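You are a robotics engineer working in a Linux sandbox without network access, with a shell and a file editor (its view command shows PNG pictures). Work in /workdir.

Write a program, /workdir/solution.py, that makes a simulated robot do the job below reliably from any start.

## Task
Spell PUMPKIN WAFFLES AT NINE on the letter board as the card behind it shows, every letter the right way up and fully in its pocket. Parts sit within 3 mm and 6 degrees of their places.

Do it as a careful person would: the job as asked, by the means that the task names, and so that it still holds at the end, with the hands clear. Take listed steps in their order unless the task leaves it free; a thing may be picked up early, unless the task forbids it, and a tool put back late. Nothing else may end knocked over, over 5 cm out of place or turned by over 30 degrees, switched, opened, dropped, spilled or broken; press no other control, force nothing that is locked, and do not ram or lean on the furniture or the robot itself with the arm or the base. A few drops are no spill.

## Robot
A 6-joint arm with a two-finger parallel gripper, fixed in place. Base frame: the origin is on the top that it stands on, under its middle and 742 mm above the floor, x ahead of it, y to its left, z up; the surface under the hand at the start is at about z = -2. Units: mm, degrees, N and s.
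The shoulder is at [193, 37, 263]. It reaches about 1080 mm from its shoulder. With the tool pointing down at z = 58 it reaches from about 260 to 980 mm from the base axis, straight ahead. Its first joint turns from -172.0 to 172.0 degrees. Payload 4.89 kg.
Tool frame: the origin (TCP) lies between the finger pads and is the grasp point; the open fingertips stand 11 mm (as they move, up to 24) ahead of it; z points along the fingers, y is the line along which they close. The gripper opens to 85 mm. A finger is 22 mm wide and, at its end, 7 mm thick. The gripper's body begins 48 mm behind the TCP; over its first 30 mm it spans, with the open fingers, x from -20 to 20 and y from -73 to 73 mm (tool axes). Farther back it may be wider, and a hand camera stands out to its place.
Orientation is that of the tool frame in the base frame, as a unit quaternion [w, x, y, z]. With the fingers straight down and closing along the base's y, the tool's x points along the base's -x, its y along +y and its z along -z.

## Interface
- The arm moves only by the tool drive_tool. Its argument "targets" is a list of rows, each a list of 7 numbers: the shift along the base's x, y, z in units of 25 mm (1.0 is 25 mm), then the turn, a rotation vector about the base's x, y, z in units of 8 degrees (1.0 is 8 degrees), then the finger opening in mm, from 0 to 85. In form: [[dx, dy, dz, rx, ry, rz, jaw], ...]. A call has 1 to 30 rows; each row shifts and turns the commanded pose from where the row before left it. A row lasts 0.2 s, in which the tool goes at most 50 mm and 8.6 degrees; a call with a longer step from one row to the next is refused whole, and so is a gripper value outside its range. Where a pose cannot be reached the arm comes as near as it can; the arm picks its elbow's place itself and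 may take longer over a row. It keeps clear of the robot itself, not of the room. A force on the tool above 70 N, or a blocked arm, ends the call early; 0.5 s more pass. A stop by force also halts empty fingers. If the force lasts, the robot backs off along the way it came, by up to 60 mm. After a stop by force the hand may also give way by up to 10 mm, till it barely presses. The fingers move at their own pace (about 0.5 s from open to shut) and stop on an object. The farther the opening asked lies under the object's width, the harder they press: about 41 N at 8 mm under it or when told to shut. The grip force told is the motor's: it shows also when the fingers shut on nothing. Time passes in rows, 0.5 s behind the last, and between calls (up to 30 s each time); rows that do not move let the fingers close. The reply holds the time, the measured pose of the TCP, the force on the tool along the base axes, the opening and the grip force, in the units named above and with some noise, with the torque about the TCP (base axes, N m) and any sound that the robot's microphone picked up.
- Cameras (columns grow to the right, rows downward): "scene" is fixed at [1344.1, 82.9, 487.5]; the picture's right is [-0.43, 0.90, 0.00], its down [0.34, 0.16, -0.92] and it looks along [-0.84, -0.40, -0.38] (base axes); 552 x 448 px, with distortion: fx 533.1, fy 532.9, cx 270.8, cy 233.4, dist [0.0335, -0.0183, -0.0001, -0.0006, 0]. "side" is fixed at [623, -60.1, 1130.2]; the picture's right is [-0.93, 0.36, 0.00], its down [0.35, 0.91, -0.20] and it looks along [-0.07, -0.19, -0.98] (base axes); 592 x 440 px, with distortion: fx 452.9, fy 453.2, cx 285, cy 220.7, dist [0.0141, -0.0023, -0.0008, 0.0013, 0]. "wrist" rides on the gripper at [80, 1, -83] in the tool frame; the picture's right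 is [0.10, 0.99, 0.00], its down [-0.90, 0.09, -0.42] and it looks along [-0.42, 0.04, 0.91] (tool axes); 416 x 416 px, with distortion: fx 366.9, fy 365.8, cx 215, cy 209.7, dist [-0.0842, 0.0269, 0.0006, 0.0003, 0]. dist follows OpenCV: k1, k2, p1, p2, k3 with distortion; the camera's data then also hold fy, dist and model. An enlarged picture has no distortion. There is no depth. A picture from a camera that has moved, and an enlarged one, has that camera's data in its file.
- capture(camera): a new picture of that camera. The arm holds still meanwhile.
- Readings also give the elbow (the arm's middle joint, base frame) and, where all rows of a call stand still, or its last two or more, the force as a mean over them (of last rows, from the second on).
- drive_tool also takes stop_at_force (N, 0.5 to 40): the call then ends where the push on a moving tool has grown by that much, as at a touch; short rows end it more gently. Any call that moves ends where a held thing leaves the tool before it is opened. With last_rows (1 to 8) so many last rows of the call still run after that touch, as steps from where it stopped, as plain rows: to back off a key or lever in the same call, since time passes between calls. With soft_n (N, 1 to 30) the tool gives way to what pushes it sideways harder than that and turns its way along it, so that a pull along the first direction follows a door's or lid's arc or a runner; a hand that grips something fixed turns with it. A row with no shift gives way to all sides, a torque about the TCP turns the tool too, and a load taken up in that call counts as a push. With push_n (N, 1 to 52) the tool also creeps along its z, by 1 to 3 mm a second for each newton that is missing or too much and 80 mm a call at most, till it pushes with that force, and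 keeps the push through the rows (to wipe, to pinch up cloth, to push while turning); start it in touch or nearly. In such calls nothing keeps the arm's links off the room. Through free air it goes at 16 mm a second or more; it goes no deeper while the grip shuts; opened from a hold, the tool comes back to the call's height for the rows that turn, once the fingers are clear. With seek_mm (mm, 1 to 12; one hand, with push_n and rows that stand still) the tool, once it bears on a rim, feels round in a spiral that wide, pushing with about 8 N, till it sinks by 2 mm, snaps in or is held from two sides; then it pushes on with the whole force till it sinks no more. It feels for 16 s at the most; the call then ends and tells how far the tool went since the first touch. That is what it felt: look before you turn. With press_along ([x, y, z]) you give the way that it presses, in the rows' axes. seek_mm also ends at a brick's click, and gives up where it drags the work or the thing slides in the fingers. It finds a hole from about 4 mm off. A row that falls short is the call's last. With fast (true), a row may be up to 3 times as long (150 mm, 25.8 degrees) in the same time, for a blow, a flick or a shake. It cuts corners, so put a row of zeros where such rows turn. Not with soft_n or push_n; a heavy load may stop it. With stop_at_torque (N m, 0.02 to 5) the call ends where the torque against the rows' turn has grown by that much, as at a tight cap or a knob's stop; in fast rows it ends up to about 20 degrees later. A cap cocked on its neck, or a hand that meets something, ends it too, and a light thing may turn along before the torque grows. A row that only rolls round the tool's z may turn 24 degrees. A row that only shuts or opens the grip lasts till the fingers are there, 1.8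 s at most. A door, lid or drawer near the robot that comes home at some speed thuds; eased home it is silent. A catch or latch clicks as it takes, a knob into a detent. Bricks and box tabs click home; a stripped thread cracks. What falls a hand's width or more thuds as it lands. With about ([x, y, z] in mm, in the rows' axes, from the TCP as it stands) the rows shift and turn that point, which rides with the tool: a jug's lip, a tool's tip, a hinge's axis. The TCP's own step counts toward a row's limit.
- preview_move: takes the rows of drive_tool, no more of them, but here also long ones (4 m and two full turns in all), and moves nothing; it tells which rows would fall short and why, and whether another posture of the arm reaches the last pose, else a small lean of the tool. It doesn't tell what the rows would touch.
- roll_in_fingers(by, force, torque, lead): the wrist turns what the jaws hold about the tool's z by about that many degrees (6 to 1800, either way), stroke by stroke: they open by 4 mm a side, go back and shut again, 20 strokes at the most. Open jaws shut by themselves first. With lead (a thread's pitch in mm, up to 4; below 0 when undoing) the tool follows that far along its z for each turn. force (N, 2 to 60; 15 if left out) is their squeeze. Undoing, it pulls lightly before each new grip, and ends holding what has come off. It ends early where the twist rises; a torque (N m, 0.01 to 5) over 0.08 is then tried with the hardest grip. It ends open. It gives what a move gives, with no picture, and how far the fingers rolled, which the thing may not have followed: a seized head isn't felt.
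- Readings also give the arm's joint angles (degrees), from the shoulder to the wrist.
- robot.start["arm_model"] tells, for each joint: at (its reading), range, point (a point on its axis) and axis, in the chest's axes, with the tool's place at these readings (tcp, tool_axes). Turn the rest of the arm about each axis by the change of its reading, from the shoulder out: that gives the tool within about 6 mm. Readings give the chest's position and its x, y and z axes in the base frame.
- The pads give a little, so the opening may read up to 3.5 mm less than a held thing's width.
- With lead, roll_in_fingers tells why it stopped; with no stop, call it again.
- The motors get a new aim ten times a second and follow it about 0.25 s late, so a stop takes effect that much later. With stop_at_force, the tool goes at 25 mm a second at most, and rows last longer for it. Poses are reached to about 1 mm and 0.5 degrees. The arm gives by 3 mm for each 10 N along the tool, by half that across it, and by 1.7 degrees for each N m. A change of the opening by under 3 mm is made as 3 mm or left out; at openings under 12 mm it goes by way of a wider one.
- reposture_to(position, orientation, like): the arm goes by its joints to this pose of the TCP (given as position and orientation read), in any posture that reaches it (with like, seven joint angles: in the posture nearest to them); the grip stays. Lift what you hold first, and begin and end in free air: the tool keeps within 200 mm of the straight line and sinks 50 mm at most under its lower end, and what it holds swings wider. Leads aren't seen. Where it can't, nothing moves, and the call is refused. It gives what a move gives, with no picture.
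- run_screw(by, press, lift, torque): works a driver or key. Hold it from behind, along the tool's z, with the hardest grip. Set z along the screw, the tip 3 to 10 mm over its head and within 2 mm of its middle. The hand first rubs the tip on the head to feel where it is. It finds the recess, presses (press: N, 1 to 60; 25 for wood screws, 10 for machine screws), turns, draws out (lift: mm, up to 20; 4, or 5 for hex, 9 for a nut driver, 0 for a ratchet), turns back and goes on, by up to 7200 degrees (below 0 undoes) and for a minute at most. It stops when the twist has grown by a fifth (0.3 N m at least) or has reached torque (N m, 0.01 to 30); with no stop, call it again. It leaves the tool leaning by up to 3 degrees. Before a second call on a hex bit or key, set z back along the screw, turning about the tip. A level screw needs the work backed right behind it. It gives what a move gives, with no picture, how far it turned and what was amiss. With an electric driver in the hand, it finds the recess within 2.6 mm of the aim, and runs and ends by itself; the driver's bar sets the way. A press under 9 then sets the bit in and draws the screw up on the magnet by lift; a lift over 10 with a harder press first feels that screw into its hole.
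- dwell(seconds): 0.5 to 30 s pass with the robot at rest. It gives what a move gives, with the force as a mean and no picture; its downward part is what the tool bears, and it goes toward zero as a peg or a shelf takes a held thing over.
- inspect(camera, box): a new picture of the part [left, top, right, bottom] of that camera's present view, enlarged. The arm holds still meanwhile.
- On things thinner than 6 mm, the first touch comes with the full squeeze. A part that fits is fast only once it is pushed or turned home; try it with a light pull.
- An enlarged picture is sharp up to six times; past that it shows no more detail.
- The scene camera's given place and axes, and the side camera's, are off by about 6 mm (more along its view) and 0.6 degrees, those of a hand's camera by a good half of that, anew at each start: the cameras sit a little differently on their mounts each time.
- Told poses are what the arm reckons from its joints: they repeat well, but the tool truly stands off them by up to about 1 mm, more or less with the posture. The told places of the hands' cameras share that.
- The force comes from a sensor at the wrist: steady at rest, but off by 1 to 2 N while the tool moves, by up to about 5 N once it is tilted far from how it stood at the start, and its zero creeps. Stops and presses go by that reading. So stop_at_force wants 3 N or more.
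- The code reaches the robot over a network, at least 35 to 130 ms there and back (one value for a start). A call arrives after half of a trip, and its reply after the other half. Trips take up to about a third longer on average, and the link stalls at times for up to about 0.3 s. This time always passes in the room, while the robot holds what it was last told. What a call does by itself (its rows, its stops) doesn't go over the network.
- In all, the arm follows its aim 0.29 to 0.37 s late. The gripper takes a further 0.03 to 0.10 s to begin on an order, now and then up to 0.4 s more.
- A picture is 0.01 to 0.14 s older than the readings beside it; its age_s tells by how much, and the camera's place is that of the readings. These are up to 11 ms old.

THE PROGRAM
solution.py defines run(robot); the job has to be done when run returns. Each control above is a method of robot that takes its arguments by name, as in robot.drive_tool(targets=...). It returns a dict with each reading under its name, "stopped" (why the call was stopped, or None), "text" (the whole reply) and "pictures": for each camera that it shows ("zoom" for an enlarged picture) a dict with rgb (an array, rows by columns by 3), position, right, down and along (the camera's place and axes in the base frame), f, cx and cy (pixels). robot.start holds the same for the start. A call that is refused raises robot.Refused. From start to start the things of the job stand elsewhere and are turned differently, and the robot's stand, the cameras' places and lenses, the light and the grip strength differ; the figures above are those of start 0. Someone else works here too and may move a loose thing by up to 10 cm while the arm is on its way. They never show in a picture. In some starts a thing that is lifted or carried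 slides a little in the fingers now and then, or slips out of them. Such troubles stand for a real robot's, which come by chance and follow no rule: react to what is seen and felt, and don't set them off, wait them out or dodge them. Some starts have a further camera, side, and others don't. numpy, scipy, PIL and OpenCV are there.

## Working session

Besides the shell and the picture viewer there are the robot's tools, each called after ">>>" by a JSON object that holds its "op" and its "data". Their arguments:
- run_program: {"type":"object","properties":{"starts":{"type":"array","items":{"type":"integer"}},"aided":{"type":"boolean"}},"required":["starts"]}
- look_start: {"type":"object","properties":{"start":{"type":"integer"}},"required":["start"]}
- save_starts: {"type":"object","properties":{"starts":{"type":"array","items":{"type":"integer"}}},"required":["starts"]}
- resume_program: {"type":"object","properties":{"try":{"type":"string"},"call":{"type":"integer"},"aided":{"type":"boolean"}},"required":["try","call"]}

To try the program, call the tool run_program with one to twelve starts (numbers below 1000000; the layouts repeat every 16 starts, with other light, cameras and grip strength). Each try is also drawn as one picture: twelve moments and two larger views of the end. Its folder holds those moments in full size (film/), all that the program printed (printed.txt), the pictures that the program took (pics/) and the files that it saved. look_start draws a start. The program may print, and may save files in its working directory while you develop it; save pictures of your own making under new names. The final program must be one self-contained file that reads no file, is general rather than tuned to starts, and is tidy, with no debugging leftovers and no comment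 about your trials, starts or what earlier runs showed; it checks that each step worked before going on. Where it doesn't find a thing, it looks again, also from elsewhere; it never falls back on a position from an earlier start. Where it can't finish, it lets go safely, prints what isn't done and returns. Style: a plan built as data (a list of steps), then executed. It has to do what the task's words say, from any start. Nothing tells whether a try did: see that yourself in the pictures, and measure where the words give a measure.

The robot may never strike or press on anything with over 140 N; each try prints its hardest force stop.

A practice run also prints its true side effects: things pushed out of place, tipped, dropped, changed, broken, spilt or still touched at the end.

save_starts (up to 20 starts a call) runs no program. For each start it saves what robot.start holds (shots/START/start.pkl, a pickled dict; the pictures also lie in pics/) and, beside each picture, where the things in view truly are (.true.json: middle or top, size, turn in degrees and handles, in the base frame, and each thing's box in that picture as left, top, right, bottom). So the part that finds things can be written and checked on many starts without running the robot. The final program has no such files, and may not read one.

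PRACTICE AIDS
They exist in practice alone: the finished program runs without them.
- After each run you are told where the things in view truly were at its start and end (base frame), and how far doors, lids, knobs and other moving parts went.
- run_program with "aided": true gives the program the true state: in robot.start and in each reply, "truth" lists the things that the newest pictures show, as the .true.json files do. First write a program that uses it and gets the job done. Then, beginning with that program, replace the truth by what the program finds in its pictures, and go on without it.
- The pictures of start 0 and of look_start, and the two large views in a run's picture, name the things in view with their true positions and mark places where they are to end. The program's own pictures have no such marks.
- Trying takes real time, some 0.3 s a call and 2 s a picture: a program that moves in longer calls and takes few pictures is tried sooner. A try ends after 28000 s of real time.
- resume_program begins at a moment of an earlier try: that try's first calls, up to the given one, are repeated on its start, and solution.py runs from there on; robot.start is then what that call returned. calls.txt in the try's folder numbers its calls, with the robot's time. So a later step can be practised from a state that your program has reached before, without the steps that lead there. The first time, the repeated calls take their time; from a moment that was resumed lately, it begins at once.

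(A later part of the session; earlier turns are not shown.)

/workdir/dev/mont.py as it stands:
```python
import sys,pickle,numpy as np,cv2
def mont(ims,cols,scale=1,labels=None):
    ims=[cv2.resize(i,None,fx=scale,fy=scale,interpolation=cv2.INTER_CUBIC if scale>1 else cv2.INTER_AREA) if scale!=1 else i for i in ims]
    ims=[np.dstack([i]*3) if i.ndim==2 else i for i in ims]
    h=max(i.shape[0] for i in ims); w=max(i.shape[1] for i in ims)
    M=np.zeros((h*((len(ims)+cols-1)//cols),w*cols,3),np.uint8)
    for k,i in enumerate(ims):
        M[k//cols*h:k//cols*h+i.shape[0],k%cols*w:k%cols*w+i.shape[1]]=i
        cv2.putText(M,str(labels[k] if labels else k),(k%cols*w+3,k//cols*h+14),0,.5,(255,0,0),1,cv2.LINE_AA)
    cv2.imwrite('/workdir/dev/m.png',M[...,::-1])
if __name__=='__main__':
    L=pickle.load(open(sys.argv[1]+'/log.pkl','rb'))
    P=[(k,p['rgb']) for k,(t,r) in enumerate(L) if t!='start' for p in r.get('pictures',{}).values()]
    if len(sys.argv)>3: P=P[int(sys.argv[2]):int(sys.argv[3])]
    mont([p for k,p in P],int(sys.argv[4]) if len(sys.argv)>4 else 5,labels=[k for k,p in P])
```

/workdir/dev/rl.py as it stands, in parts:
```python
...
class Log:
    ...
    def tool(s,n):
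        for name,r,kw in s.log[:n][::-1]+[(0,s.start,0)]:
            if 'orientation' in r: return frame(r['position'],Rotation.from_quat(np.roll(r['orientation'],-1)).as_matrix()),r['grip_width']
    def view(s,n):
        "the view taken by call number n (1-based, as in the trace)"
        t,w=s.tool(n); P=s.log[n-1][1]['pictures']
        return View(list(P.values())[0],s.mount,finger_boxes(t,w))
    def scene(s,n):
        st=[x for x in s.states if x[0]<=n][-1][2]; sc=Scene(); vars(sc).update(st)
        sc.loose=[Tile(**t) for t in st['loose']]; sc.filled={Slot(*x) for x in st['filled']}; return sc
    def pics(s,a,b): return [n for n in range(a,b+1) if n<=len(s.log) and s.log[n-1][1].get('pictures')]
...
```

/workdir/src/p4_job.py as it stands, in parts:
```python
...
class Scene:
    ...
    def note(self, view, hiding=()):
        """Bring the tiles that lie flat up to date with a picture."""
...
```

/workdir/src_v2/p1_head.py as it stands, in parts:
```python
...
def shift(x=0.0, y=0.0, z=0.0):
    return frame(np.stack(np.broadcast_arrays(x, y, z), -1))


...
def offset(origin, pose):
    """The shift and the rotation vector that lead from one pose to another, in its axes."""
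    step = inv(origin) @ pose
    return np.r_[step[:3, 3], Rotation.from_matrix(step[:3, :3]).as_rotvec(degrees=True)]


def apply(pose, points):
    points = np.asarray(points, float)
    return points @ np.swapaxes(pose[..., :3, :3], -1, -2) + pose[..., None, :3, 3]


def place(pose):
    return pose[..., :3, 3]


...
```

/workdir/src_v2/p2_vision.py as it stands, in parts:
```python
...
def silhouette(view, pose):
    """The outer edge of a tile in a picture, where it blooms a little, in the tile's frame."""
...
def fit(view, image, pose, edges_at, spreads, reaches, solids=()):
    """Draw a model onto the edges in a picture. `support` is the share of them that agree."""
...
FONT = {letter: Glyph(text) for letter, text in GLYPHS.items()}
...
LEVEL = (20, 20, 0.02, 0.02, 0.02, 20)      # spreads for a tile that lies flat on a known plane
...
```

>>> {"op": "run_program", "data": {"starts": [13,14,15,19,20,21,23,25,26]}}

```text
start 13: the program ran to its end; ended at 661 s after 376 calls; force stops 0; side effects: none; picture: runs/015_start13/film.png
truly, at the start (base frame, mm): letter p tile middle [527.0, -313.0, 6.0], turned 156.0 degrees; letter u tile middle [421.0, 275.0, 6.0], turned 146.0 degrees; letter m tile middle [685.0, -296.0, 6.0], turned -29.0 degrees; letter p tile middle [912.0, -397.0, 6.0], turned -108.0 degrees; letter k tile middle [361.0, -196.0, 6.0], turned -146.0 degrees; letter i tile middle [613.0, -346.0, 6.0], turned 87.0 degrees; letter n tile middle [707.0, -387.0, 6.0], turned 159.0 degrees; letter w tile middle [414.0, 135.0, 6.0], turned 98.0 degrees; letter a tile middle [370.0, 321.0, 6.0], turned -163.0 degrees; letter f tile middle [474.0, 166.0, 6.0], turned 89.0 degrees; letter f tile middle [832.0,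 -114.0, 6.0], turned 144.0 degrees; letter l tile middle [270.0, 132.0, 6.0], turned 178.0 degrees; letter e tile middle [848.0, -236.0, 6.0], turned 65.0 degrees; letter s tile middle [612.0, -508.0, 6.0], turned 129.0 degrees; letter a tile middle [913.0, -260.0, 6.0], turned -154.0 degrees; letter t tile middle [341.0, 75.0, 6.0], turned -122.0 degrees
truly, at the end (base frame, mm): letter p tile middle [502.0, 49.0, 64.0], turned -41.0 degrees; letter u tile middle [530.0, 24.0, 64.0], turned -41.0 degrees; letter m tile middle [559.0, -1.0, 64.0], turned -41.0 degrees; letter p tile middle [587.0, -26.0, 64.0], turned -41.0 degrees; letter k tile middle [615.0, -51.0, 64.0], turned -41.0 degrees; letter i tile middle [644.0, -77.0, 64.0], turned -41.0 degrees; letter n tile middle [500.0, -125.0, 36.0], turned -41.0 degrees; letter w tile middle [459.0, 0.0, 50.0], turned -41.0 degrees; letter a tile middle [415.0, -49.0, 36.0], turned -41.0 degrees; letter f tile middle [543.0, -75.0, 50.0], turned -41.0 degrees; letter f tile middle [515.0, -50.0, 50.0], turned -41.0 degrees; letter l tile middle [572.0, -101.0, 50.0], turned -42.0 degrees; letter e tile middle [600.0, -126.0, 50.0], turned -41.0 degrees; letter s tile middle [629.0, -151.0, 50.0], turned -41.0 degrees; letter a tile middle [487.0, -26.0, 50.0], turned -41.0 degrees; letter t tile middle [443.0, -74.0, 36.0], turned -41.0 degrees
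Setback in 'put N in row 3, pocket 6': the N slipped out of the fingers
Done.

start 14: the program ran to its end; ended at 661 s after 386 calls; force stops 0; side effects: none; picture: runs/015_start14/film.png
truly, at the start (base frame, mm): letter p tile middle [504.0, 135.0, 5.0], turned 3.0 degrees; letter u tile middle [974.0, -375.0, 5.0], turned 33.0 degrees; letter m tile middle [869.0, -423.0, 5.0], turned 45.0 degrees; letter p tile middle [761.0, -617.0, 5.0], turned 104.0 degrees; letter k tile middle [660.0, -79.0, 5.0], turned -86.0 degrees; letter i tile middle [415.0, 220.0, 5.0], turned 6.0 degrees; letter n tile middle [572.0, -443.0, 5.0], turned 85.0 degrees; letter w tile middle [966.0, -478.0, 5.0], turned -149.0 degrees; letter a tile middle [363.0, 33.0, 5.0], turned -74.0 degrees; letter f tile middle [649.0, -363.0, 5.0], turned 124.0 degrees; letter f tile middle [826.0, -247.0, 5.0], turned 117.0 degrees; letter l tile middle [475.0, -457.0, 5.0], turned 133.0 degrees; letter e tile middle [559.0, 175.0, 5.0], turned -141.0 degrees; letter s tile middle [280.0, 223.0, 5.0], turned -54.0 degrees; letter a tile middle [253.0, 74.0, 5.0], turned -172.0 degrees; letter t tile middle [400.0, -49.0, 5.0], turned -82.0 degrees
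truly, at the end (base frame, mm): letter p tile middle [504.0, -74.0, 63.0], turned -44.0 degrees; letter u tile middle [531.0, -100.0, 62.0], turned -45.0 degrees; letter m tile middle [559.0, -127.0, 63.0], turned -45.0 degrees; letter p tile middle [585.0, -154.0, 62.0], turned -45.0 degrees; letter k tile middle [612.0, -180.0, 62.0], turned -45.0 degrees; letter i tile middle [520.0, -274.0, 35.0], turned -45.0 degrees; letter n tile middle [547.0, -300.0, 35.0], turned -45.0 degrees; letter w tile middle [458.0, -120.0, 49.0], turned -44.0 degrees; letter a tile middle [485.0, -147.0, 49.0], turned -45.0 degrees; letter f tile middle [539.0, -200.0, 49.0], turned -45.0 degrees; letter f tile middle [512.0, -174.0, 49.0], turned -45.0 degrees; letter l tile middle [566.0, -227.0, 49.0], turned -45.0 degrees; letter e tile middle [575.0, -327.0, 35.0], turned -45.0 degrees; letter s tile middle [621.0, -280.0, 49.0], turned -44.0 degrees; letter a tile middle [412.0, -167.0, 35.0], turned -45.0 degrees; letter t tile middle [440.0, -194.0, 35.0], turned -45.0 degrees
Setback in 'put U in row 1, pocket 2': the U slipped out of the fingers
Done.

start 15: the program ran to its end; ended at 596 s after 349 calls; force stops 0; side effects: none; picture: runs/015_start15/film.png
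truly, at the start (base frame, mm): letter p tile middle [366.0, 313.0, 0.0], turned 137.0 degrees; letter u tile middle [476.0, 146.0, 0.0], turned -145.0 degrees; letter m tile middle [362.0, 46.0, 0.0], turned 126.0 degrees; letter p tile middle [516.0, 255.0, 0.0], turned 141.0 degrees; letter k tile middle [924.0, -247.0, 0.0], turned -91.0 degrees; letter i tile middle [288.0, -77.0, 0.0], turned 33.0 degrees; letter n tile middle [289.0, 181.0, 0.0], turned 93.0 degrees; letter w tile middle [559.0, 93.0, 0.0], turned 93.0 degrees; letter a tile middle [954.0, -325.0, 0.0], turned 176.0 degrees; letter f tile middle [514.0, -593.0, 0.0], turned 38.0 degrees; letter f tile middle [740.0, -538.0, 0.0], turned 1.0 degrees; letter l tile middle [304.0, -201.0, 0.0], turned -92.0 degrees; letter e tile middle [668.0, -328.0, 0.0], turned -74.0 degrees; letter s tile middle [255.0, 260.0, 0.0], turned 8.0 degrees; letter a tile middle [813.0, -375.0, 0.0], turned 39.0 degrees; letter t tile middle [388.0, -245.0, 0.0], turned 38.0 degrees
truly, at the end (base frame, mm): letter p tile middle [554.0, -98.0, 57.0], turned -48.0 degrees; letter u tile middle [503.0, -42.0, 57.0], turned -47.0 degrees; letter m tile middle [528.0, -69.0, 57.0], turned -47.0 degrees; letter p tile middle [477.0, -13.0, 57.0], turned -48.0 degrees; letter k tile middle [580.0, -126.0, 57.0], turned -48.0 degrees; letter i tile middle [483.0, -214.0, 29.0], turned -48.0 degrees; letter n tile middle [457.0, -185.0, 30.0], turned -47.0 degrees; letter w tile middle [429.0, -57.0, 43.0], turned -48.0 degrees; letter a tile middle [381.0, -102.0, 30.0], turned -48.0 degrees; letter f tile middle [506.0, -141.0, 43.0], turned -48.0 degrees; letter f tile middle [480.0, -113.0, 43.0], turned -48.0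 degrees; letter l tile middle [531.0, -170.0, 43.0], turned -48.0 degrees; letter e tile middle [557.0, -197.0, 43.0], turned -48.0 degrees; letter s tile middle [582.0, -226.0, 43.0], turned -48.0 degrees; letter a tile middle [454.0, -86.0, 43.0], turned -48.0 degrees; letter t tile middle [406.0, -129.0, 30.0], turned -48.0 degrees
Done.

start 19: the program ran to its end; ended at 684 s after 399 calls; force stops 0; side effects: none; picture: runs/015_start19/film.png
truly, at the start (base frame, mm): letter p tile middle [102.0, -441.0, 1.0], turned 104.0 degrees; letter u tile middle [393.0, -292.0, 1.0], turned -67.0 degrees; letter m tile middle [209.0, -241.0, 1.0], turned 16.0 degrees; letter p tile middle [940.0, -286.0, 1.0], turned 94.0 degrees; letter k tile middle [723.0, -52.0, 1.0], turned 153.0 degrees; letter i tile middle [343.0, -542.0, 1.0], turned -135.0 degrees; letter n tile middle [379.0, 20.0, 1.0], turned 122.0 degrees; letter w tile middle [637.0, -90.0, 1.0], turned -109.0 degrees; letter a tile middle [537.0, -76.0, 1.0], turned 37.0 degrees; letter f tile middle [183.0, -389.0, 1.0], turned -65.0 degrees; letter f tile middle [1069.0, -265.0, 1.0], turned 22.0 degrees; letter l tile middle [841.0, -501.0, 1.0], turned 35.0 degrees; letter e tile middle [612.0, -486.0, 1.0], turned -92.0 degrees; letter s tile middle [734.0, -423.0, 1.0], turned -111.0 degrees; letter a tile middle [347.0, -81.0, 1.0], turned 37.0 degrees; letter t tile middle [529.0, -458.0, 1.0], turned 3.0 degrees
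truly, at the end (base frame, mm): letter p tile middle [717.0, -328.0, 59.0], turned -173.0 degrees; letter u tile middle [680.0, -333.0, 59.0], turned -173.0 degrees; letter m tile middle [642.0, -337.0, 59.0], turned -173.0 degrees; letter p tile middle [604.0, -341.0, 59.0], turned -173.0 degrees; letter k tile middle [565.0, -346.0, 59.0], turned -173.0 degrees; letter i tile middle [528.0, -350.0, 59.0], turned -173.0 degrees; letter n tile middle [588.0, -211.0, 31.0], turned -173.0 degrees; letter w tile middle [709.0, -263.0, 45.0], turned -173.0 degrees; letter a tile middle [672.0, -267.0, 45.0], turned -173.0 degrees; letter f tile middle [633.0, -272.0, 45.0], turned -173.0 degrees; letter f tile middle [596.0, -276.0, 45.0], turned -173.0 degrees; letter l tile middle [558.0, -281.0, 45.0], turned -173.0 degrees; letter e tile middle [476.0, -224.0, 31.0], turned -173.0 degrees; letter s tile middle [482.0, -289.0, 45.0], turned -173.0 degrees; letter a tile middle [702.0, -198.0, 31.0], turned -173.0 degrees; letter t tile middle [664.0, -202.0, 31.0], turned -173.0 degrees
Done.

start 20: the program ran to its end; ended at 818 s after 464 calls; force stops 0; side effects: none; picture: runs/015_start20/film.png
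truly, at the start (base frame, mm): letter p tile middle [508.0, -45.0, 2.0], turned 84.0 degrees; letter u tile middle [626.0, -646.0, 2.0], turned -69.0 degrees; letter m tile middle [540.0, -674.0, 2.0], turned 71.0 degrees; letter p tile middle [458.0, -784.0, 2.0], turned 96.0 degrees; letter k tile middle [409.0, -134.0, 2.0], turned -17.0 degrees; letter i tile middle [389.0, 14.0, 2.0], turned 160.0 degrees; letter n tile middle [291.0, -647.0, 2.0], turned 33.0 degrees; letter w tile middle [487.0, -615.0, 2.0], turned -48.0 degrees; letter a tile middle [225.0, -834.0, 2.0], turned 80.0 degrees; letter f tile middle [460.0, -946.0, 2.0], turned 121.0 degrees; letter f tile middle [214.0, -197.0, 2.0], turned -109.0 degrees; letter l tile middle [166.0, -634.0, 2.0], turned 164.0 degrees; letter e tile middle [586.0, -476.0, 2.0], turned -27.0 degrees; letter s tile middle [171.0, -305.0, 2.0], turned -74.0 degrees; letter a tile middle [502.0, -168.0, 2.0], turned 147.0 degrees; letter t tile middle [290.0, -837.0, 2.0], turned 101.0 degrees
truly, at the end (base frame, mm): letter p tile middle [461.0, -411.0, 59.0], turned -77.0 degrees; letter u tile middle [444.0, -337.0, 59.0], turned -76.0 degrees; letter m tile middle [452.0, -375.0, 59.0], turned -76.0 degrees; letter p tile middle [435.0, -301.0, 59.0], turned -77.0 degrees; letter k tile middle [470.0, -448.0, 59.0], turned -77.0 degrees; letter i tile middle [479.0, -486.0, 59.0], turned -77.0 degrees; letter n tile middle [334.0, -442.0, 32.0], turned -76.0 degrees; letter w tile middle [371.0, -316.0, 45.0], turned -76.0 degrees; letter a tile middle [380.0, -352.0, 45.0], turned -77.0 degrees; letter f tile middle [389.0, -389.0, 45.0], turned -77.0 degrees; letter f tile middle [397.0, -426.0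, 45.0], turned -77.0 degrees; letter l tile middle [406.0, -463.0, 46.0], turned -77.0 degrees; letter e tile middle [415.0, -500.0, 45.0], turned -77.0 degrees; letter s tile middle [424.0, -537.0, 46.0], turned -76.0 degrees; letter a tile middle [307.0, -331.0, 32.0], turned -77.0 degrees; letter t tile middle [316.0, -368.0, 32.0], turned -77.0 degrees
Done.

start 21: the program ran to its end; ended at 690 s after 437 calls; force stops 0; side effects: none; picture: runs/015_start21/film.png
truly, at the start (base frame, mm): letter p tile middle [262.0, 269.0, 2.0], turned -16.0 degrees; letter u tile middle [780.0, -262.0, 2.0], turned -110.0 degrees; letter m tile middle [755.0, -185.0, 2.0], turned -121.0 degrees; letter p tile middle [581.0, -355.0, 2.0], turned -82.0 degrees; letter k tile middle [376.0, 104.0, 2.0], turned 107.0 degrees; letter i tile middle [971.0, -142.0, 2.0], turned 35.0 degrees; letter n tile middle [338.0, 35.0, 2.0], turned 92.0 degrees; letter w tile middle [631.0, 11.0, 2.0], turned -100.0 degrees; letter a tile middle [486.0, -292.0, 2.0], turned -41.0 degrees; letter f tile middle [509.0, 244.0, 2.0], turned -136.0 degrees; letter f tile middle [180.0, -112.0, 2.0], turned 136.0 degrees; letter l tile middle [877.0, -197.0, 2.0], turned 23.0 degrees; letter e tile middle [783.0, -108.0, 2.0], turned 24.0 degrees; letter s tile middle [413.0, -345.0, 2.0], turned -103.0 degrees; letter a tile middle [717.0, -47.0, 2.0], turned -91.0 degrees; letter t tile middle [406.0, -237.0, 2.0], turned 56.0 degrees
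truly, at the end (base frame, mm): letter p tile middle [567.0, -74.0, 60.0], turned -38.0 degrees; letter u tile middle [507.0, -27.0, 60.0], turned -38.0 degrees; letter m tile middle [537.0, -50.0, 60.0], turned -38.0 degrees; letter p tile middle [477.0, -4.0, 60.0], turned -38.0 degrees; letter k tile middle [597.0, -97.0, 60.0], turned -38.0 degrees; letter i tile middle [517.0, -200.0, 32.0], turned -38.0 degrees; letter n tile middle [547.0, -224.0, 32.0], turned -38.0 degrees; letter w tile middle [437.0, -56.0, 46.0], turned -38.0 degrees; letter a tile middle [397.0, -108.0, 32.0], turned -38.0 degrees; letter f tile middle [497.0, -102.0, 46.0], turned -38.0 degrees; letter f tile middle [527.0, -125.0, 46.0], turned -38.0 degrees; letter l tile middle [557.0, -149.0, 46.0], turned -38.0 degrees; letter e tile middle [588.0, -172.0, 46.0], turned -38.0 degrees; letter s tile middle [618.0, -195.0, 46.0], turned -38.0 degrees; letter a tile middle [467.0, -79.0, 46.0], turned -38.0 degrees; letter t tile middle [428.0, -131.0, 32.0], turned -38.0 degrees
Done.

start 23: the program ran to its end; ended at 835 s after 483 calls; force stops 0; side effects: none; picture: runs/015_start23/film.png
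truly, at the start (base frame, mm): letter p tile middle [942.0, -185.0, 5.0], turned -31.0 degrees; letter u tile middle [367.0, -56.0, 5.0], turned 60.0 degrees; letter m tile middle [525.0, 47.0, 5.0], turned -150.0 degrees; letter p tile middle [696.0, -634.0, 5.0], turned 0.0 degrees; letter k tile middle [1005.0, -289.0, 5.0], turned 113.0 degrees; letter i tile middle [306.0, -151.0, 5.0], turned 115.0 degrees; letter n tile middle [313.0, 155.0, 5.0], turned -42.0 degrees; letter w tile middle [437.0, -534.0, 5.0], turned 27.0 degrees; letter a tile middle [901.0, -413.0, 5.0], turned 91.0 degrees; letter f tile middle [462.0, -413.0, 5.0], turned -125.0 degrees; letter f tile middle [746.0, -403.0, 5.0], turned 145.0 degrees; letter l tile middle [283.0, 230.0, 5.0], turned -129.0 degrees; letter e tile middle [605.0, -433.0, 5.0], turned -10.0 degrees; letter s tile middle [772.0, -545.0, 5.0], turned 9.0 degrees; letter a tile middle [383.0, 88.0, 5.0], turned -25.0 degrees; letter t tile middle [647.0, -527.0, 5.0], turned -22.0 degrees
truly, at the end (base frame, mm): letter p tile middle [595.0, -149.0, 62.0], turned -41.0 degrees; letter u tile middle [538.0, -99.0, 62.0], turned -41.0 degrees; letter m tile middle [567.0, -124.0, 62.0], turned -41.0 degrees; letter p tile middle [510.0, -74.0, 62.0], turned -41.0 degrees; letter k tile middle [624.0, -174.0, 62.0], turned -41.0 degrees; letter i tile middle [537.0, -272.0, 35.0], turned -41.0 degrees; letter n tile middle [681.0, -224.0, 62.0], turned -41.0 degrees; letter w tile middle [466.0, -123.0, 48.0], turned -41.0 degrees; letter a tile middle [423.0, -172.0, 35.0], turned -41.0 degrees; letter f tile middle [523.0, -173.0, 48.0], turned -41.0 degrees; letter f tile middle [552.0, -198.0, 48.0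], turned -41.0 degrees; letter l tile middle [581.0, -223.0, 48.0], turned -41.0 degrees; letter e tile middle [609.0, -248.0, 48.0], turned -41.0 degrees; letter s tile middle [638.0, -273.0, 48.0], turned -41.0 degrees; letter a tile middle [495.0, -148.0, 48.0], turned -41.0 degrees; letter t tile middle [452.0, -198.0, 35.0], turned -41.0 degrees
Setback in 'put T in row 3, pocket 2': the fingers did not get hold of its tile
Done.

start 25: the program ran to its end; ended at 779 s after 459 calls; force stops 0; side effects: none; picture: runs/015_start25/film.png
truly, at the start (base frame, mm): letter p tile middle [392.0, 172.0, 0.0], turned -34.0 degrees; letter u tile middle [787.0, -467.0, 0.0], turned -170.0 degrees; letter m tile middle [822.0, -322.0, 0.0], turned -86.0 degrees; letter p tile middle [185.0, 67.0, 0.0], turned -66.0 degrees; letter k tile middle [340.0, -338.0, 0.0], turned -33.0 degrees; letter i tile middle [463.0, -621.0, 0.0], turned 7.0 degrees; letter n tile middle [542.0, -567.0, 0.0], turned -59.0 degrees; letter w tile middle [684.0, -624.0, 0.0], turned 21.0 degrees; letter a tile middle [776.0, -372.0, 0.0], turned 138.0 degrees; letter f tile middle [263.0, -273.0, 0.0], turned -153.0 degrees; letter f tile middle [690.0, -393.0, 0.0], turned -168.0 degrees; letter l tile middle [402.0, -44.0, 0.0], turned 20.0 degrees; letter e tile middle [892.0, -587.0, 0.0], turned -178.0 degrees; letter s tile middle [557.0, -87.0, 0.0], turned 113.0 degrees; letter a tile middle [912.0, -423.0, 0.0], turned 38.0 degrees; letter t tile middle [698.0, -239.0, 0.0], turned -142.0 degrees
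truly, at the end (base frame, mm): letter p tile middle [484.0, -142.0, 57.0], turned -47.0 degrees; letter u tile middle [509.0, -170.0, 57.0], turned -47.0 degrees; letter m tile middle [535.0, -198.0, 57.0], turned -47.0 degrees; letter p tile middle [561.0, -225.0, 57.0], turned -47.0 degrees; letter k tile middle [587.0, -254.0, 57.0], turned -47.0 degrees; letter i tile middle [491.0, -343.0, 30.0], turned -47.0 degrees; letter n tile middle [517.0, -370.0, 29.0], turned -47.0 degrees; letter w tile middle [435.0, -187.0, 43.0], turned -47.0 degrees; letter a tile middle [388.0, -232.0, 30.0], turned -47.0 degrees; letter f tile middle [487.0, -242.0, 43.0], turned -47.0 degrees; letter f tile middle [513.0, -270.0, 43.0], turned -47.0 degrees; letter l tile middle [539.0, -298.0, 43.0], turned -47.0 degrees; letter e tile middle [543.0, -398.0, 30.0], turned -47.0 degrees; letter s tile middle [591.0, -354.0, 43.0], turned -47.0 degrees; letter a tile middle [461.0, -215.0, 43.0], turned -47.0 degrees; letter t tile middle [414.0, -260.0, 30.0], turned -47.0 degrees
Setback in 'put U in row 1, pocket 2': the U slipped out of the fingers
Setback in 'put I in row 1, pocket 6': the fingers did not get hold of its tile
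Done.

start 26: the program ran to its end; ended at 683 s after 396 calls; force stops 0; side effects: none; picture: runs/015_start26/film.png
truly, at the start (base frame, mm): letter p tile middle [213.0, 219.0, 5.0], turned -49.0 degrees; letter u tile middle [474.0, -427.0, 5.0], turned 27.0 degrees; letter m tile middle [827.0, -272.0, 5.0], turned 146.0 degrees; letter p tile middle [523.0, 276.0, 5.0], turned -76.0 degrees; letter k tile middle [826.0, -508.0, 5.0], turned 142.0 degrees; letter i tile middle [410.0, 183.0, 5.0], turned 162.0 degrees; letter n tile middle [800.0, -175.0, 5.0], turned -42.0 degrees; letter w tile middle [714.0, -42.0, 5.0], turned 68.0 degrees; letter a tile middle [819.0, -415.0, 5.0], turned 97.0 degrees; letter f tile middle [896.0, -48.0, 5.0], turned -131.0 degrees; letter f tile middle [640.0, -217.0, 5.0], turned 110.0 degrees; letter l tile middle [551.0, -372.0, 5.0], turned -144.0 degrees; letter e tile middle [627.0, -485.0, 5.0], turned -23.0 degrees; letter s tile middle [732.0, -194.0, 5.0], turned 134.0 degrees; letter a tile middle [329.0, 188.0, 5.0], turned 131.0 degrees; letter t tile middle [298.0, -194.0, 5.0], turned 103.0 degrees
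truly, at the end (base frame, mm): letter p tile middle [561.0, -11.0, 63.0], turned -47.0 degrees; letter u tile middle [509.0, 44.0, 63.0], turned -47.0 degrees; letter m tile middle [535.0, 16.0, 63.0], turned -47.0 degrees; letter p tile middle [483.0, 72.0, 63.0], turned -47.0 degrees; letter k tile middle [586.0, -38.0, 63.0], turned -47.0 degrees; letter i tile middle [613.0, -67.0, 63.0], turned 133.0 degrees; letter n tile middle [639.0, -94.0, 63.0], turned -47.0 degrees; letter w tile middle [435.0, 28.0, 49.0], turned -47.0 degrees; letter a tile middle [387.0, -17.0, 35.0], turned -47.0 degrees; letter f tile middle [513.0, -56.0, 49.0], turned -47.0 degrees; letter f tile middle [487.0, -28.0, 49.0], turned -47.0 degrees; letter l tile middle [539.0, -84.0, 49.0], turned -47.0 degrees; letter e tile middle [565.0, -111.0, 49.0], turned -47.0 degrees; letter s tile middle [591.0, -139.0, 49.0], turned -47.0 degrees; letter a tile middle [461.0, -1.0, 49.0], turned -47.0 degrees; letter t tile middle [413.0, -45.0, 35.0], turned -47.0 degrees
Done.
```

```bash
cd /workdir && python3 dev/sm.py 15 | cut -c1-330 | sed 's/array//g'
```

```text
## 015_start13 ['[26] calibrate n 8 level -3.78 tilt [11.92  0.18 -0.02] mount [-2.23 -2.98  4.69 -0.17  0.2  -0.2 ] err 0.23'] ['card at [-148.    1.] score 0.133', 'card at [-150.    1.] score 0.132']
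  contacts 3 rim 0 seated z 0.36+-0.34 slid med [-0.03 -0.03 -0.79] big [([ 0.61,  0.06, -3.11, -0.08,  0.82,  0.1 ]), ([ 0.3 , -0.32, -3.03, -0.01,  1.35,  0.01]), ([-1.08,  0.12, -0.79,  0.04, -2.11,  0.08]), ([-0.97, -0.05, -3.31,  0.04, -2.79,  0.16]), ([-0.13,  0.16, -2.39, -0.12,  0.71,  0.13]), ar
  seated 40 mean [-0.13 -0.51  0.4  -0.12  0.14  0.09] max [1.12 1.54 1.91 1.4  2.94 0.99] set_down 3 notes 34 min track 0.88 cpu 37
   [311] measure_held False slid [ 0.  0.  0. -0.  0. -0.] at [ 3.42  0.25 20.77]
   [336]    reply: stopped in row 7: the held thing left the tool; the commanded pose is now the measured one {} F [-0.2, -0.9, 0.1] w 18.4 t 598.7
   [337] set_down RAISED the N slipped out of the fingers
   [371] shows_seated False E 0.97 [ 0.75 -2.23 -3.2  -0.31 -4.54  0.56]
   [373] shows_seated False S 0.97 [ 1.77 -1.63 -3.83 -0.97 -4.72 -0.14]
## 015_start14 ['[26] calibrate n 8 level -3.67 tilt [12.07  0.   -0.  ] mount [ 3.66 -2.68  3.98  0.22 -0.17  0.09] err 0.23'] ['card at [-108.   -4.] score 0.137', 'card at [-108.   -4.] score 0.134']
  contacts 3 rim 0 seated z 0.36+-0.25 slid med [ 0.57  0.2  -0.5 ] big [([ 1.98,  0.09, -2.38, -0.05, -2.36,  0.09]), ([ 0.88, -0.24, -5.63, -0.03,  1.49,  0.02])]
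  seated 40 mean [-0.39 -0.28 -0.07 -1.01  0.19 -0.04] max [1.5  1.42 2.43 3.87 3.67 0.57] set_down 2 notes 38 min track 0.93 cpu 33
   [55] examine [ 885.8  -775.81   14.33] -> None
   [58] examine [ 802.2  -922.2    14.33] -> None
   [83]    reply: stopped in row 28: the held thing left the tool; the commanded pose is now the measured one {} F [1.0, -0.7, -0.1] w 18.5 t 161.8
   [84] set_down RAISED the U slipped out of the fingers
   [367] shows_seated False N 0.99 [ 0.47 -1.49 -2.87 -0.92 -1.67 -0.15]
   [369] shows_seated False F 0.98 [-0.2  -0.91 -1.49 -4.65 -0.24 -0.09]
   [371] shows_seated False T 0.98 [-0.57 -1.92 -3.72 -2.27  3.14  0.04]
   [373] shows_seated False A 0.99 [-1.3  -1.18 -3.54 -4.19  4.37  0.3 ]
   [375] shows_seated False U 0.98 [-1.23  0.23 -2.15 -1.73  5.44  0.27]
   [377] shows_seated False W 0.98 [-1.17 -1.02 -2.84 -3.52  0.15  0.57]
   [379] shows_seated False F 0.99 [ 0.52 -1.27 -3.12 -5.17 -1.33 -0.35]
   [383] shows_seated False E 0.99 [ 0.62 -1.56 -3.8  -3.37 -2.74 -0.47]
## 015_start15 ['[26] calibrate n 7 level -9.37 tilt [11.94 -0.05  0.01] mount [-3.8  -1.95  0.29 -0.13 -0.09 -0.16] err 0.17'] ['card at [-92.   0.] score 0.165', 'card at [-94.    0.5] score 0.164']
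  contacts 4 rim 1 seated z 0.39+-0.56 slid med [ 0.49  0.07 -0.46] big [([-0.87, -0.3 , -0.96,  0.03, -2.41, -0.06])]
  seated 40 mean [ 0.08 -0.34  0.05 -0.2  -0.23  0.07] max [0.8  1.48 2.43 1.37 2.45 0.47] set_down 2 notes 29 min track 0.91 cpu 30
   [344] shows_seated False A 0.97 [-1.12 -2.02 -3.19  0.37  4.21 -0.37]
## 015_start19 ['[26] calibrate n 6 level -8.07 tilt [11.91 -0.07  0.01] mount [-0.92  1.2  -2.36  0.03 -0.1   0.22] err 0.15'] ['card at [-96.  -1.] score 0.154', 'card at [-96.   -0.5] score 0.152']
  contacts 3 rim 0 seated z 0.07+-0.47 slid med [ 0.17 -0.05 -0.58] big [([  2.88,   0.13,  -2.88,   0.02, -11.8 ,  -0.04])]
  seated 40 mean [-0.03 -0.35 -0.98 -0.68 -0.31  0.04] max [1.22 1.25 2.49 2.2  3.95 0.57] set_down 4 notes 38 min track 0.89 cpu 39
   [239] shows_seated False L 0.98 [-1.06 -0.32 -1.82 -1.03  4.64 -0.18]
   [380] shows_seated False W 0.99 [-0.68 -0.88 -3.04  0.72  1.9   0.09]
   [382] shows_seated False A 1.00 [-1.22 -1.69 -2.83 -0.34  0.08 -0.1 ]
   [384] shows_seated False T 1.00 [-0.05 -2.16 -3.62 -1.18  1.76  0.12]
   [388] shows_seated False L 0.99 [-0.62 -0.66 -2.6   0.29  2.69 -0.02]
   [390] shows_seated False S 1.00 [ 1.33 -0.68 -2.66  0.2  -4.69  0.06]
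   [392] shows_seated False E 1.00 [ 0.59 -2.79 -4.78 -1.91 -3.19  0.1 ]
   [394] shows_seated False N 1.00 [ 1.14 -0.18 -1.91 -1.66 -5.06 -0.33]
   [396] shows_seated False I 1.00 [-0.82 -2.65 -4.67 -1.44  2.37  0.06]
## 015_start20 ['[26] calibrate n 8 level -7.38 tilt [11.97 -0.18  0.02] mount [-2.73 -1.13  5.55 -0.04  0.45 -0.28] err 0.17'] ['card at [-112.     7.5] score 0.138', 'card at [-112.    7.] score 0.139']
  contacts 7 rim 4 seated z 0.24+-0.55 slid med [ 0.69 -0.45 -0.68] big [([-0.8 ,  0.59, -4.58, -0.11, -1.27, -0.11]), ([ 0.76, -0.41, -4.13,  0.09,  0.63, -0.11]), ([ 1.  , -1.03, -2.82,  0.01,  0.64, -0.01]), ([ 0.51,  0.15, -5.16,  0.03,  0.61, -0.02]), ([ 0.36, -0.1 , -4.26,  2.86,  0.  , -0.07])]
  seated 40 mean [-0.13 -0.16 -0.26 -0.2   0.17  0.03] max [0.79 1.33 2.48 1.46 1.88 0.65] set_down 7 notes 53 min track 0.9 cpu 53
   [61] examine [559.33 265.25  10.62] -> None
   [63] examine [511.82 297.99  10.62] -> None
   [449] shows_seated False T 0.99 [-0.38 -1.86 -2.98 -1.31  0.28 -0.12]
   [451] shows_seated False N 0.99 [ 1.2  -1.76 -3.75 -0.65 -0.76  0.47]
   [453] shows_seated False F 0.99 [ 0.7  -1.01 -2.7  -1.34 -1.13 -0.06]
   [457] shows_seated False E 0.99 [ 0.37 -1.98 -3.95 -0.75 -0.93 -0.14]
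   [459] shows_seated False I 0.99 [-0.68 -1.7  -3.09 -0.47  0.18  0.18]
   [461] shows_seated False N 0.99 [-0.32 -1.45 -2.86 -0.17  0.22  0.11]
## 015_start21 ['[26] calibrate n 8 level -6.84 tilt [12.05 -0.06  0.01] mount [ 0.39 -2.54  4.94  0.38  0.05  0.32] err 0.17'] ['card at [-108.    -1.5] score 0.102', 'card at [-104.    -1.5] score 0.099']
  contacts 3 rim 0 seated z 0.09+-0.18 slid med [ 0.61 -0.01 -0.67] big [([ 0.72, -0.04, -2.06,  0.06,  0.66, -0.14])]
  seated 77 mean [-0.13 -0.38 -0.86 -0.75 -0.04 -0.01] max [1.34 1.7  2.48 3.95 3.65 0.43] set_down 4 notes 43 min track 0.81 cpu 41
   [340] shows_seated False N 0.99 [ 0.46 -1.52 -2.58 -1.11 -0.71 -0.17]
   [342] shows_seated False T 0.99 [-0.64 -2.33 -4.23 -2.09  4.24 -0.33]
   [344] shows_seated False W 0.99 [-1.31 -1.08 -2.79 -3.59  0.83  0.68]
   [346] shows_seated False F 1.00 [ 0.41 -1.18 -2.25 -5.13 -0.77 -0.47]
   [348] shows_seated False A 1.00 [-1.49 -1.77 -3.38 -1.37  0.68  0.12]
   [350] shows_seated False A 1.00 [-0.04 -1.28 -1.77 -4.02  0.63  0.28]
   [350] shows_seated False F 0.99 [ 0.03 -0.86 -1.01 -4.62  0.35 -0.1 ]
   [352] shows_seated False F 0.99 [-0.47 -1.04 -2.58 -4.02  1.01  0.31]
   [352] shows_seated False A 1.00 [-1.31 -1.3  -3.72 -4.55  2.19  0.2 ]
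   [356] shows_seated False I 1.00 [-1.86 -1.86 -3.93 -2.1   4.18  0.14]
   [358] shows_seated False K 0.99 [-1.8   0.65 -3.49 -0.12  4.55  0.24]
   [360] shows_seated False E 1.00 [ 0.3  -1.84 -3.82 -2.05 -1.9  -0.16]
   [362] shows_seated False L 0.99 [-1.61 -0.61 -2.93 -0.95  3.76  0.02]
   [374] examine [ 500.08 -105.87   61.24] -> None
   [384] examine [ 399.89 -112.09   47.29] -> None
   [386] shows_seated False W 0.99 [-1.81 -1.23 -3.62 -1.4   1.77  0.3 ]
   [388] shows_seated False A 1.00 [-1.77 -2.14 -3.81 -0.95  1.04 -0.12]
   [392] shows_seated False S 1.00 [-0.28 -1.3  -3.12 -4.57  0.29 -0.38]
   [394] shows_seated False E 0.99 [-0.33 -1.41 -2.55 -1.31 -0.15 -0.24]
   [396] shows_seated False E 1.00 [-0.52 -1.14 -2.25 -4.8  -0.89  0.13]
   [398] shows_seated False E 0.99 [-1.1  -1.27 -2.41 -4.18  0.82  0.28]
   [398] shows_seated False L 0.99 [-1.11 -1.29 -3.31 -4.92 -2.16  0.74]
   [410] examine [ 589.04 -175.25   61.46] -> None
   [412] shows_seated False N 0.99 [ 2.07 -2.31 -4.9  -1.4  -2.74 -0.07]
   [414] shows_seated False T 0.99 [ 0.8  -1.61 -2.55 -2.38  0.97  0.14]
   [416] shows_seated False P 1.00 [ 1.5   0.64 -3.25  0.46 -2.98 -0.25]
   [418] shows_seated False W 0.99 [-1.06 -0.5  -2.07 -0.32  4.32  0.25]
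   [420] shows_seated False P 1.00 [-1.19  0.58 -2.91  0.74  3.91  0.13]
   [422] shows_seated False A 1.00 [-1.15 -2.21 -4.06 -3.09  3.29  0.18]
   [426] shows_seated False K 1.00 [-1.1   0.59 -2.61  1.33  0.6  -0.07]
   [428] shows_seated False N 0.99 [ 1.33  0.92 -4.64  0.91 -6.64 -0.08]
   [430] shows_seated False S 0.99 [ 0.79 -0.42 -3.18 -0.24 -5.65 -0.09]
   [432] shows_seated False E 0.99 [ 1.41 -2.6  -5.69 -3.58 -6.48 -0.21]
   [434] shows_seated False N 0.99 [-0.23 -1.66 -3.26 -2.02 -1.63  0.12]
## 015_start23 ['[26] calibrate n 8 level -3.63 tilt [12.22 -0.14  0.02] mount [-2.24  1.34 -2.09 -0.19 -0.01  0.  ] err 0.21'] ['card at [-118.     0.5] score 0.150', 'card at [-120.    1.] score 0.148']
  contacts 3 rim 0 seated z 0.41+-0.23 slid med [ 0.57  0.07 -0.55] big [([-2.61, -0.49, -2.94, -0.01,  0.96, -0.04])]
  seated 58 mean [-0.23 -0.51 -0.66 -0.48  0.26 -0.03] max [1.49 1.92 2.45 3.45 3.69 0.43] set_down 9 notes 53 min track 0.94 cpu 57
   [298] take RAISED the fingers did not get hold of its tile
   [424] shows_seated False T 0.99 [-1.09 -2.35 -5.1  -2.4   6.17 -0.09]
   [426] shows_seated False A 1.00 [-1.6  -1.52 -3.1  -2.15  0.44  0.35]
   [428] shows_seated False P 1.00 [-1.09  0.74 -2.92  0.52  1.11  0.06]
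   [432] shows_seated False K 1.00 [-1.53  0.9  -3.45  1.12  3.02  0.03]
   [434] shows_seated False E 1.00 [ 1.19 -2.13 -5.   -2.97 -3.93  0.08]
   [436] shows_seated False I 1.00 [-1.43 -1.66 -3.62 -2.5   3.39  0.2 ]
   [438] shows_seated False N 1.00 [ 0.95  1.04 -4.32  0.87 -4.18 -0.09]
   [440] shows_seated False N 1.00 [ 0.03 -1.4  -3.33 -1.03 -1.96 -0.12]
   [440] shows_seated False S 1.00 [ 0.89 -0.34 -2.44 -1.36 -4.48 -0.1 ]
   [442] shows_seated False S 0.99 [ 0.39 -1.42 -2.83 -1.02 -1.3  -0.06]
   [452] examine [ 635.89 -274.56   65.17] -> None
   [460] examine [ 678.34 -226.07   79.77] -> None
   [462] shows_seated False U 1.00 [-0.6  -1.2  -3.14 -3.95  1.6   0.36]
   [464] shows_seated False M 1.00 [-0.   -0.98 -1.79 -4.35  0.14 -0.17]
   [466] shows_seated False P 1.00 [-1.03 -1.23 -3.67 -3.41  0.37  0.36]
   [468] shows_seated False P 1.00 [ 1.02 -1.21 -3.35 -3.76 -2.28 -0.29]
   [472] shows_seated False K 1.00 [-1.54 -1.11 -3.49 -3.19  2.96  0.09]
   [474] shows_seated False E 0.99 [ 0.37 -2.   -2.56 -0.03 -1.07  0.56]
   [476] shows_seated False L 0.99 [-1.29 -1.9  -3.75 -0.74  2.64 -0.11]
   [478] shows_seated False N 0.99 [ 1.19 -1.29 -4.74 -3.18 -5.79 -0.07]
   [480] shows_seated False S 0.99 [ 0.69 -1.7  -3.42 -0.55 -2.25  0.35]
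## 015_start25 ['[26] calibrate n 8 level -9.59 tilt [11.98  0.04 -0.  ] mount [-0.57  1.67  2.59 -0.29  0.    0.22] err 0.17'] ['card at [-112.     9.5] score 0.146', 'card at [-114.    9.] score 0.152']
  contacts 3 rim 0 seated z 0.42+-0.38 slid med [ 0.29  0.19 -0.82] big [([ 0.31, -0.09, -3.77, -0.  ,  0.57,  0.01]), ([-0.15, -0.28, -1.92, -0.01, -3.71,  0.01])]
  seated 59 mean [-0.25 -0.56 -0.16 -0.71  0.12  0.08] max [1.48 1.53 2.1  3.87 3.89 0.68] set_down 5 notes 56 min track 0.91 cpu 52
   [78]    reply: stopped in row 19: the held thing left the tool; the commanded pose is now the measured one {} F [-0.3, 0.4, -0.3] w 26.4 t 153.7
   [79] insert RAISED the U slipped out of the fingers
   [89] examine [ 419.56 -266.8    43.74] -> U [ 420.8  -265.52   36.85] up [0.07 0.19 0.98] heading -29 score 0.98
   [97] examine [ 420.8  -265.52   36.85] -> U [ 421.05 -265.47   37.64] up [0.1  0.21 0.97] heading -29 score 0.98
   [173] take RAISED the fingers did not get hold of its tile
   [187] shows_seated False I 0.96 [ 0.75 -0.34 -0.75 -1.32 -4.62 -0.  ]
   [416] shows_seated False A 0.98 [-0.86 -2.1  -3.66 -0.39  2.39 -0.26]
   [418] shows_seated False A 0.98 [-1.3  -1.35 -2.57 -3.84  3.05  0.49]
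   [420] shows_seated False A 0.98 [-0.41 -0.87 -0.84 -4.22 -1.21  0.27]
   [420] shows_seated False F 0.98 [ 0.8  -1.28 -2.18 -4.7  -2.04 -0.24]
   [422] shows_seated False W 0.97 [-1.35 -1.42 -3.07 -3.74 -0.47  0.42]
   [424] shows_seated False F 0.97 [-0.23 -0.96 -0.34 -5.05  0.1   0.01]
   [428] shows_seated False I 0.98 [-0.58 -0.22  2.55 -0.09  0.63  0.04]
   [430] shows_seated False I 0.98 [-1.45 -1.69 -2.41 -0.36  5.09 -0.37]
   [442] examine [ 464.3  -220.87   58.4 ] -> None
   [444] shows_seated False A 0.98 [-1.06 -2.32 -4.12 -1.    2.08 -0.04]
   [446] shows_seated False A 0.98 [-1.46 -1.4  -2.95 -3.81  2.79  0.41]
   [448] shows_seated False F 0.98 [ 0.66 -1.16 -1.67 -4.73 -1.88 -0.5 ]
   [450] shows_seated False W 0.97 [-1.41 -1.33 -2.95 -3.27  0.18  0.44]
   [452] shows_seated False F 0.97 [-0.27 -0.82  0.43 -5.17  0.01  0.01]
   [456] shows_seated False I 0.98 [-0.48 -0.25  2.57 -0.03  0.09 -0.18]
## 015_start26 ['[26] calibrate n 7 level -3.45 tilt [12.16  0.05 -0.01] mount [-0.77  1.69 -7.68 -0.07 -0.24 -0.22] err 0.17'] ['card at [-96.   -1.5] score 0.125', 'card at [-98.   -0.5] score 0.126']
  contacts 3 rim 0 seated z 0.26+-0.20 slid med [-0.07  0.24 -0.26] big [([ 7.3 ,  1.09, -8.49,  0.04, -2.72, -0.01]), ([-0.44, -0.62, -1.89, -7.49, -0.01,  0.  ])]
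  seated 40 mean [ 0.26 -0.31 -0.61 -0.41  0.03 -0.04] max [1.47 1.1  1.76 1.04 3.5  0.5 ] set_down 2 notes 43 min track 0.95 cpu 40
   [50] examine [369.05 204.93  14.55] -> None
   [144] shows_seated False I 0.76 [-0.58 -0.1   3.71 -0.78  5.86  0.19]
   [146] shows_seated False I 0.00 [ 0.77 -0.31  1.38  0.88  4.36  0.4 ]
   [156] examine [610.6  -65.23  78.4 ] -> I [610.72 -64.25  65.79] up [-0.25  0.21  0.95] heading -44 score 1.00
   [164] examine [610.72 -64.25  65.79] -> I [611.14 -63.8   65.21] up [ 0.23 -0.19  0.95] heading 136 score 1.00
   [387] shows_seated False N 0.99 [ 0.94 -1.79 -3.94 -0.36 -1.67 -0.02]
   [389] shows_seated False A 1.00 [-0.59 -2.14 -3.38 -0.82  0.37 -0.05]
   [393] shows_seated False E 1.00 [ 0.34 -1.46 -2.57 -0.33 -0.5   0.2 ]
```

```bash
cd /workdir/dev && cat > t23.py <<'E'
from rl import *
for st in (13,14,15,19,20,21,23,25,26):
    L=Log(f'15_{st}'); R=[]; amb=[]
    for l in L.trace:
        m=re.match(r'\[(\d+)\] take None',l)
        if not m: continue
        n=L.pics(int(m[1])-6,int(m[1]))[-1]; v=L.view(n); sc=L.scene(n); sc.loose=[]; sc.note(v); tool=L.tool(n)[0]
        t=min(sc.loose,key=lambda t:norm(place(t.pose)-place(tool@shift(z=80))))
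        a=fit(v,v.blue,t.pose,lambda p:FONT[t.letter].edges,LEVEL,(1,.7,.7)).pose
        b=fit(v,v.blue,t.pose,lambda p:silhouette(v,p),LEVEL,(1,.7,.7)).pose
        o=offset(b,a)[:2]; e=apply(inv(t.pose),[v.eye])[0]
        if abs(e[1])<25 and abs(e[0])<100: (amb if t.letter in 'IN' else R).append(o*np.sign(e[0]))
    R=np.array(R); print(st,len(R),'mean',R.mean(0),'sd',R.std(0),'amb',(np.array(amb)-R.mean(0)).round(2).tolist())
E
python3 t23.py
```

```text
13 15 mean [-0.06 -0.02] sd [0.1  0.11] amb [[0.02, 0.05], [-0.08, 0.17], [0.01, 0.13], [0.01, 0.08], [-0.06, 0.05]]
14 16 mean [-0.11  0.02] sd [0.08 0.09] amb [[-0.09, -0.01], [0.04, -0.02], [-0.12, 0.09], [-0.01, -0.07], [-0.09, 0.08]]
15 15 mean [-0.13 -0.01] sd [0.15 0.08] amb [[0.03, 0.03], [-0.01, -0.02], [0.02, 0.16], [0.15, -0.1], [0.11, -0.24], [0.04, 0.11]]
19 16 mean [-0.01  0.01] sd [0.08 0.07] amb [[0.0, 0.1], [0.09, -0.12], [-0.09, 0.02], [0.03, -0.12], [-0.06, 0.17]]
20 18 mean [-0.09  0.03] sd [0.07 0.07] amb [[0.01, -0.01], [-0.07, 0.11], [0.14, 0.12], [-0.12, 0.05], [0.03, 0.06], [-0.11, -0.07], [0.13, 0.01]]
21 16 mean [-0.07 -0.03] sd [0.05 0.08] amb [[-0.01, -0.01], [-0.03, 0.13], [-0.02, 0.11], [-0.08, 0.01], [-0.02, 0.04]]
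23 17 mean [-0.07 -0.01] sd [0.07 0.09] amb [[-0.02, 0.04], [0.1, 0.0], [-0.01, -0.05], [0.15, 0.1], [-0.03, -0.02], [-0.04, -0.05]]
25 15 mean [-0.06 -0.  ] sd [0.05 0.1 ] amb [[0.0, 0.13], [-0.11, 0.04], [-0.06, -0.17], [0.03, 0.03], [-0.11, -0.14]]
26 16 mean [-0.08  0.01] sd [0.08 0.08] amb [[-0.02, -0.01], [0.07, -0.0], [0.04, -0.0], [0.09, 0.03], [0.04, 0.1]]
```

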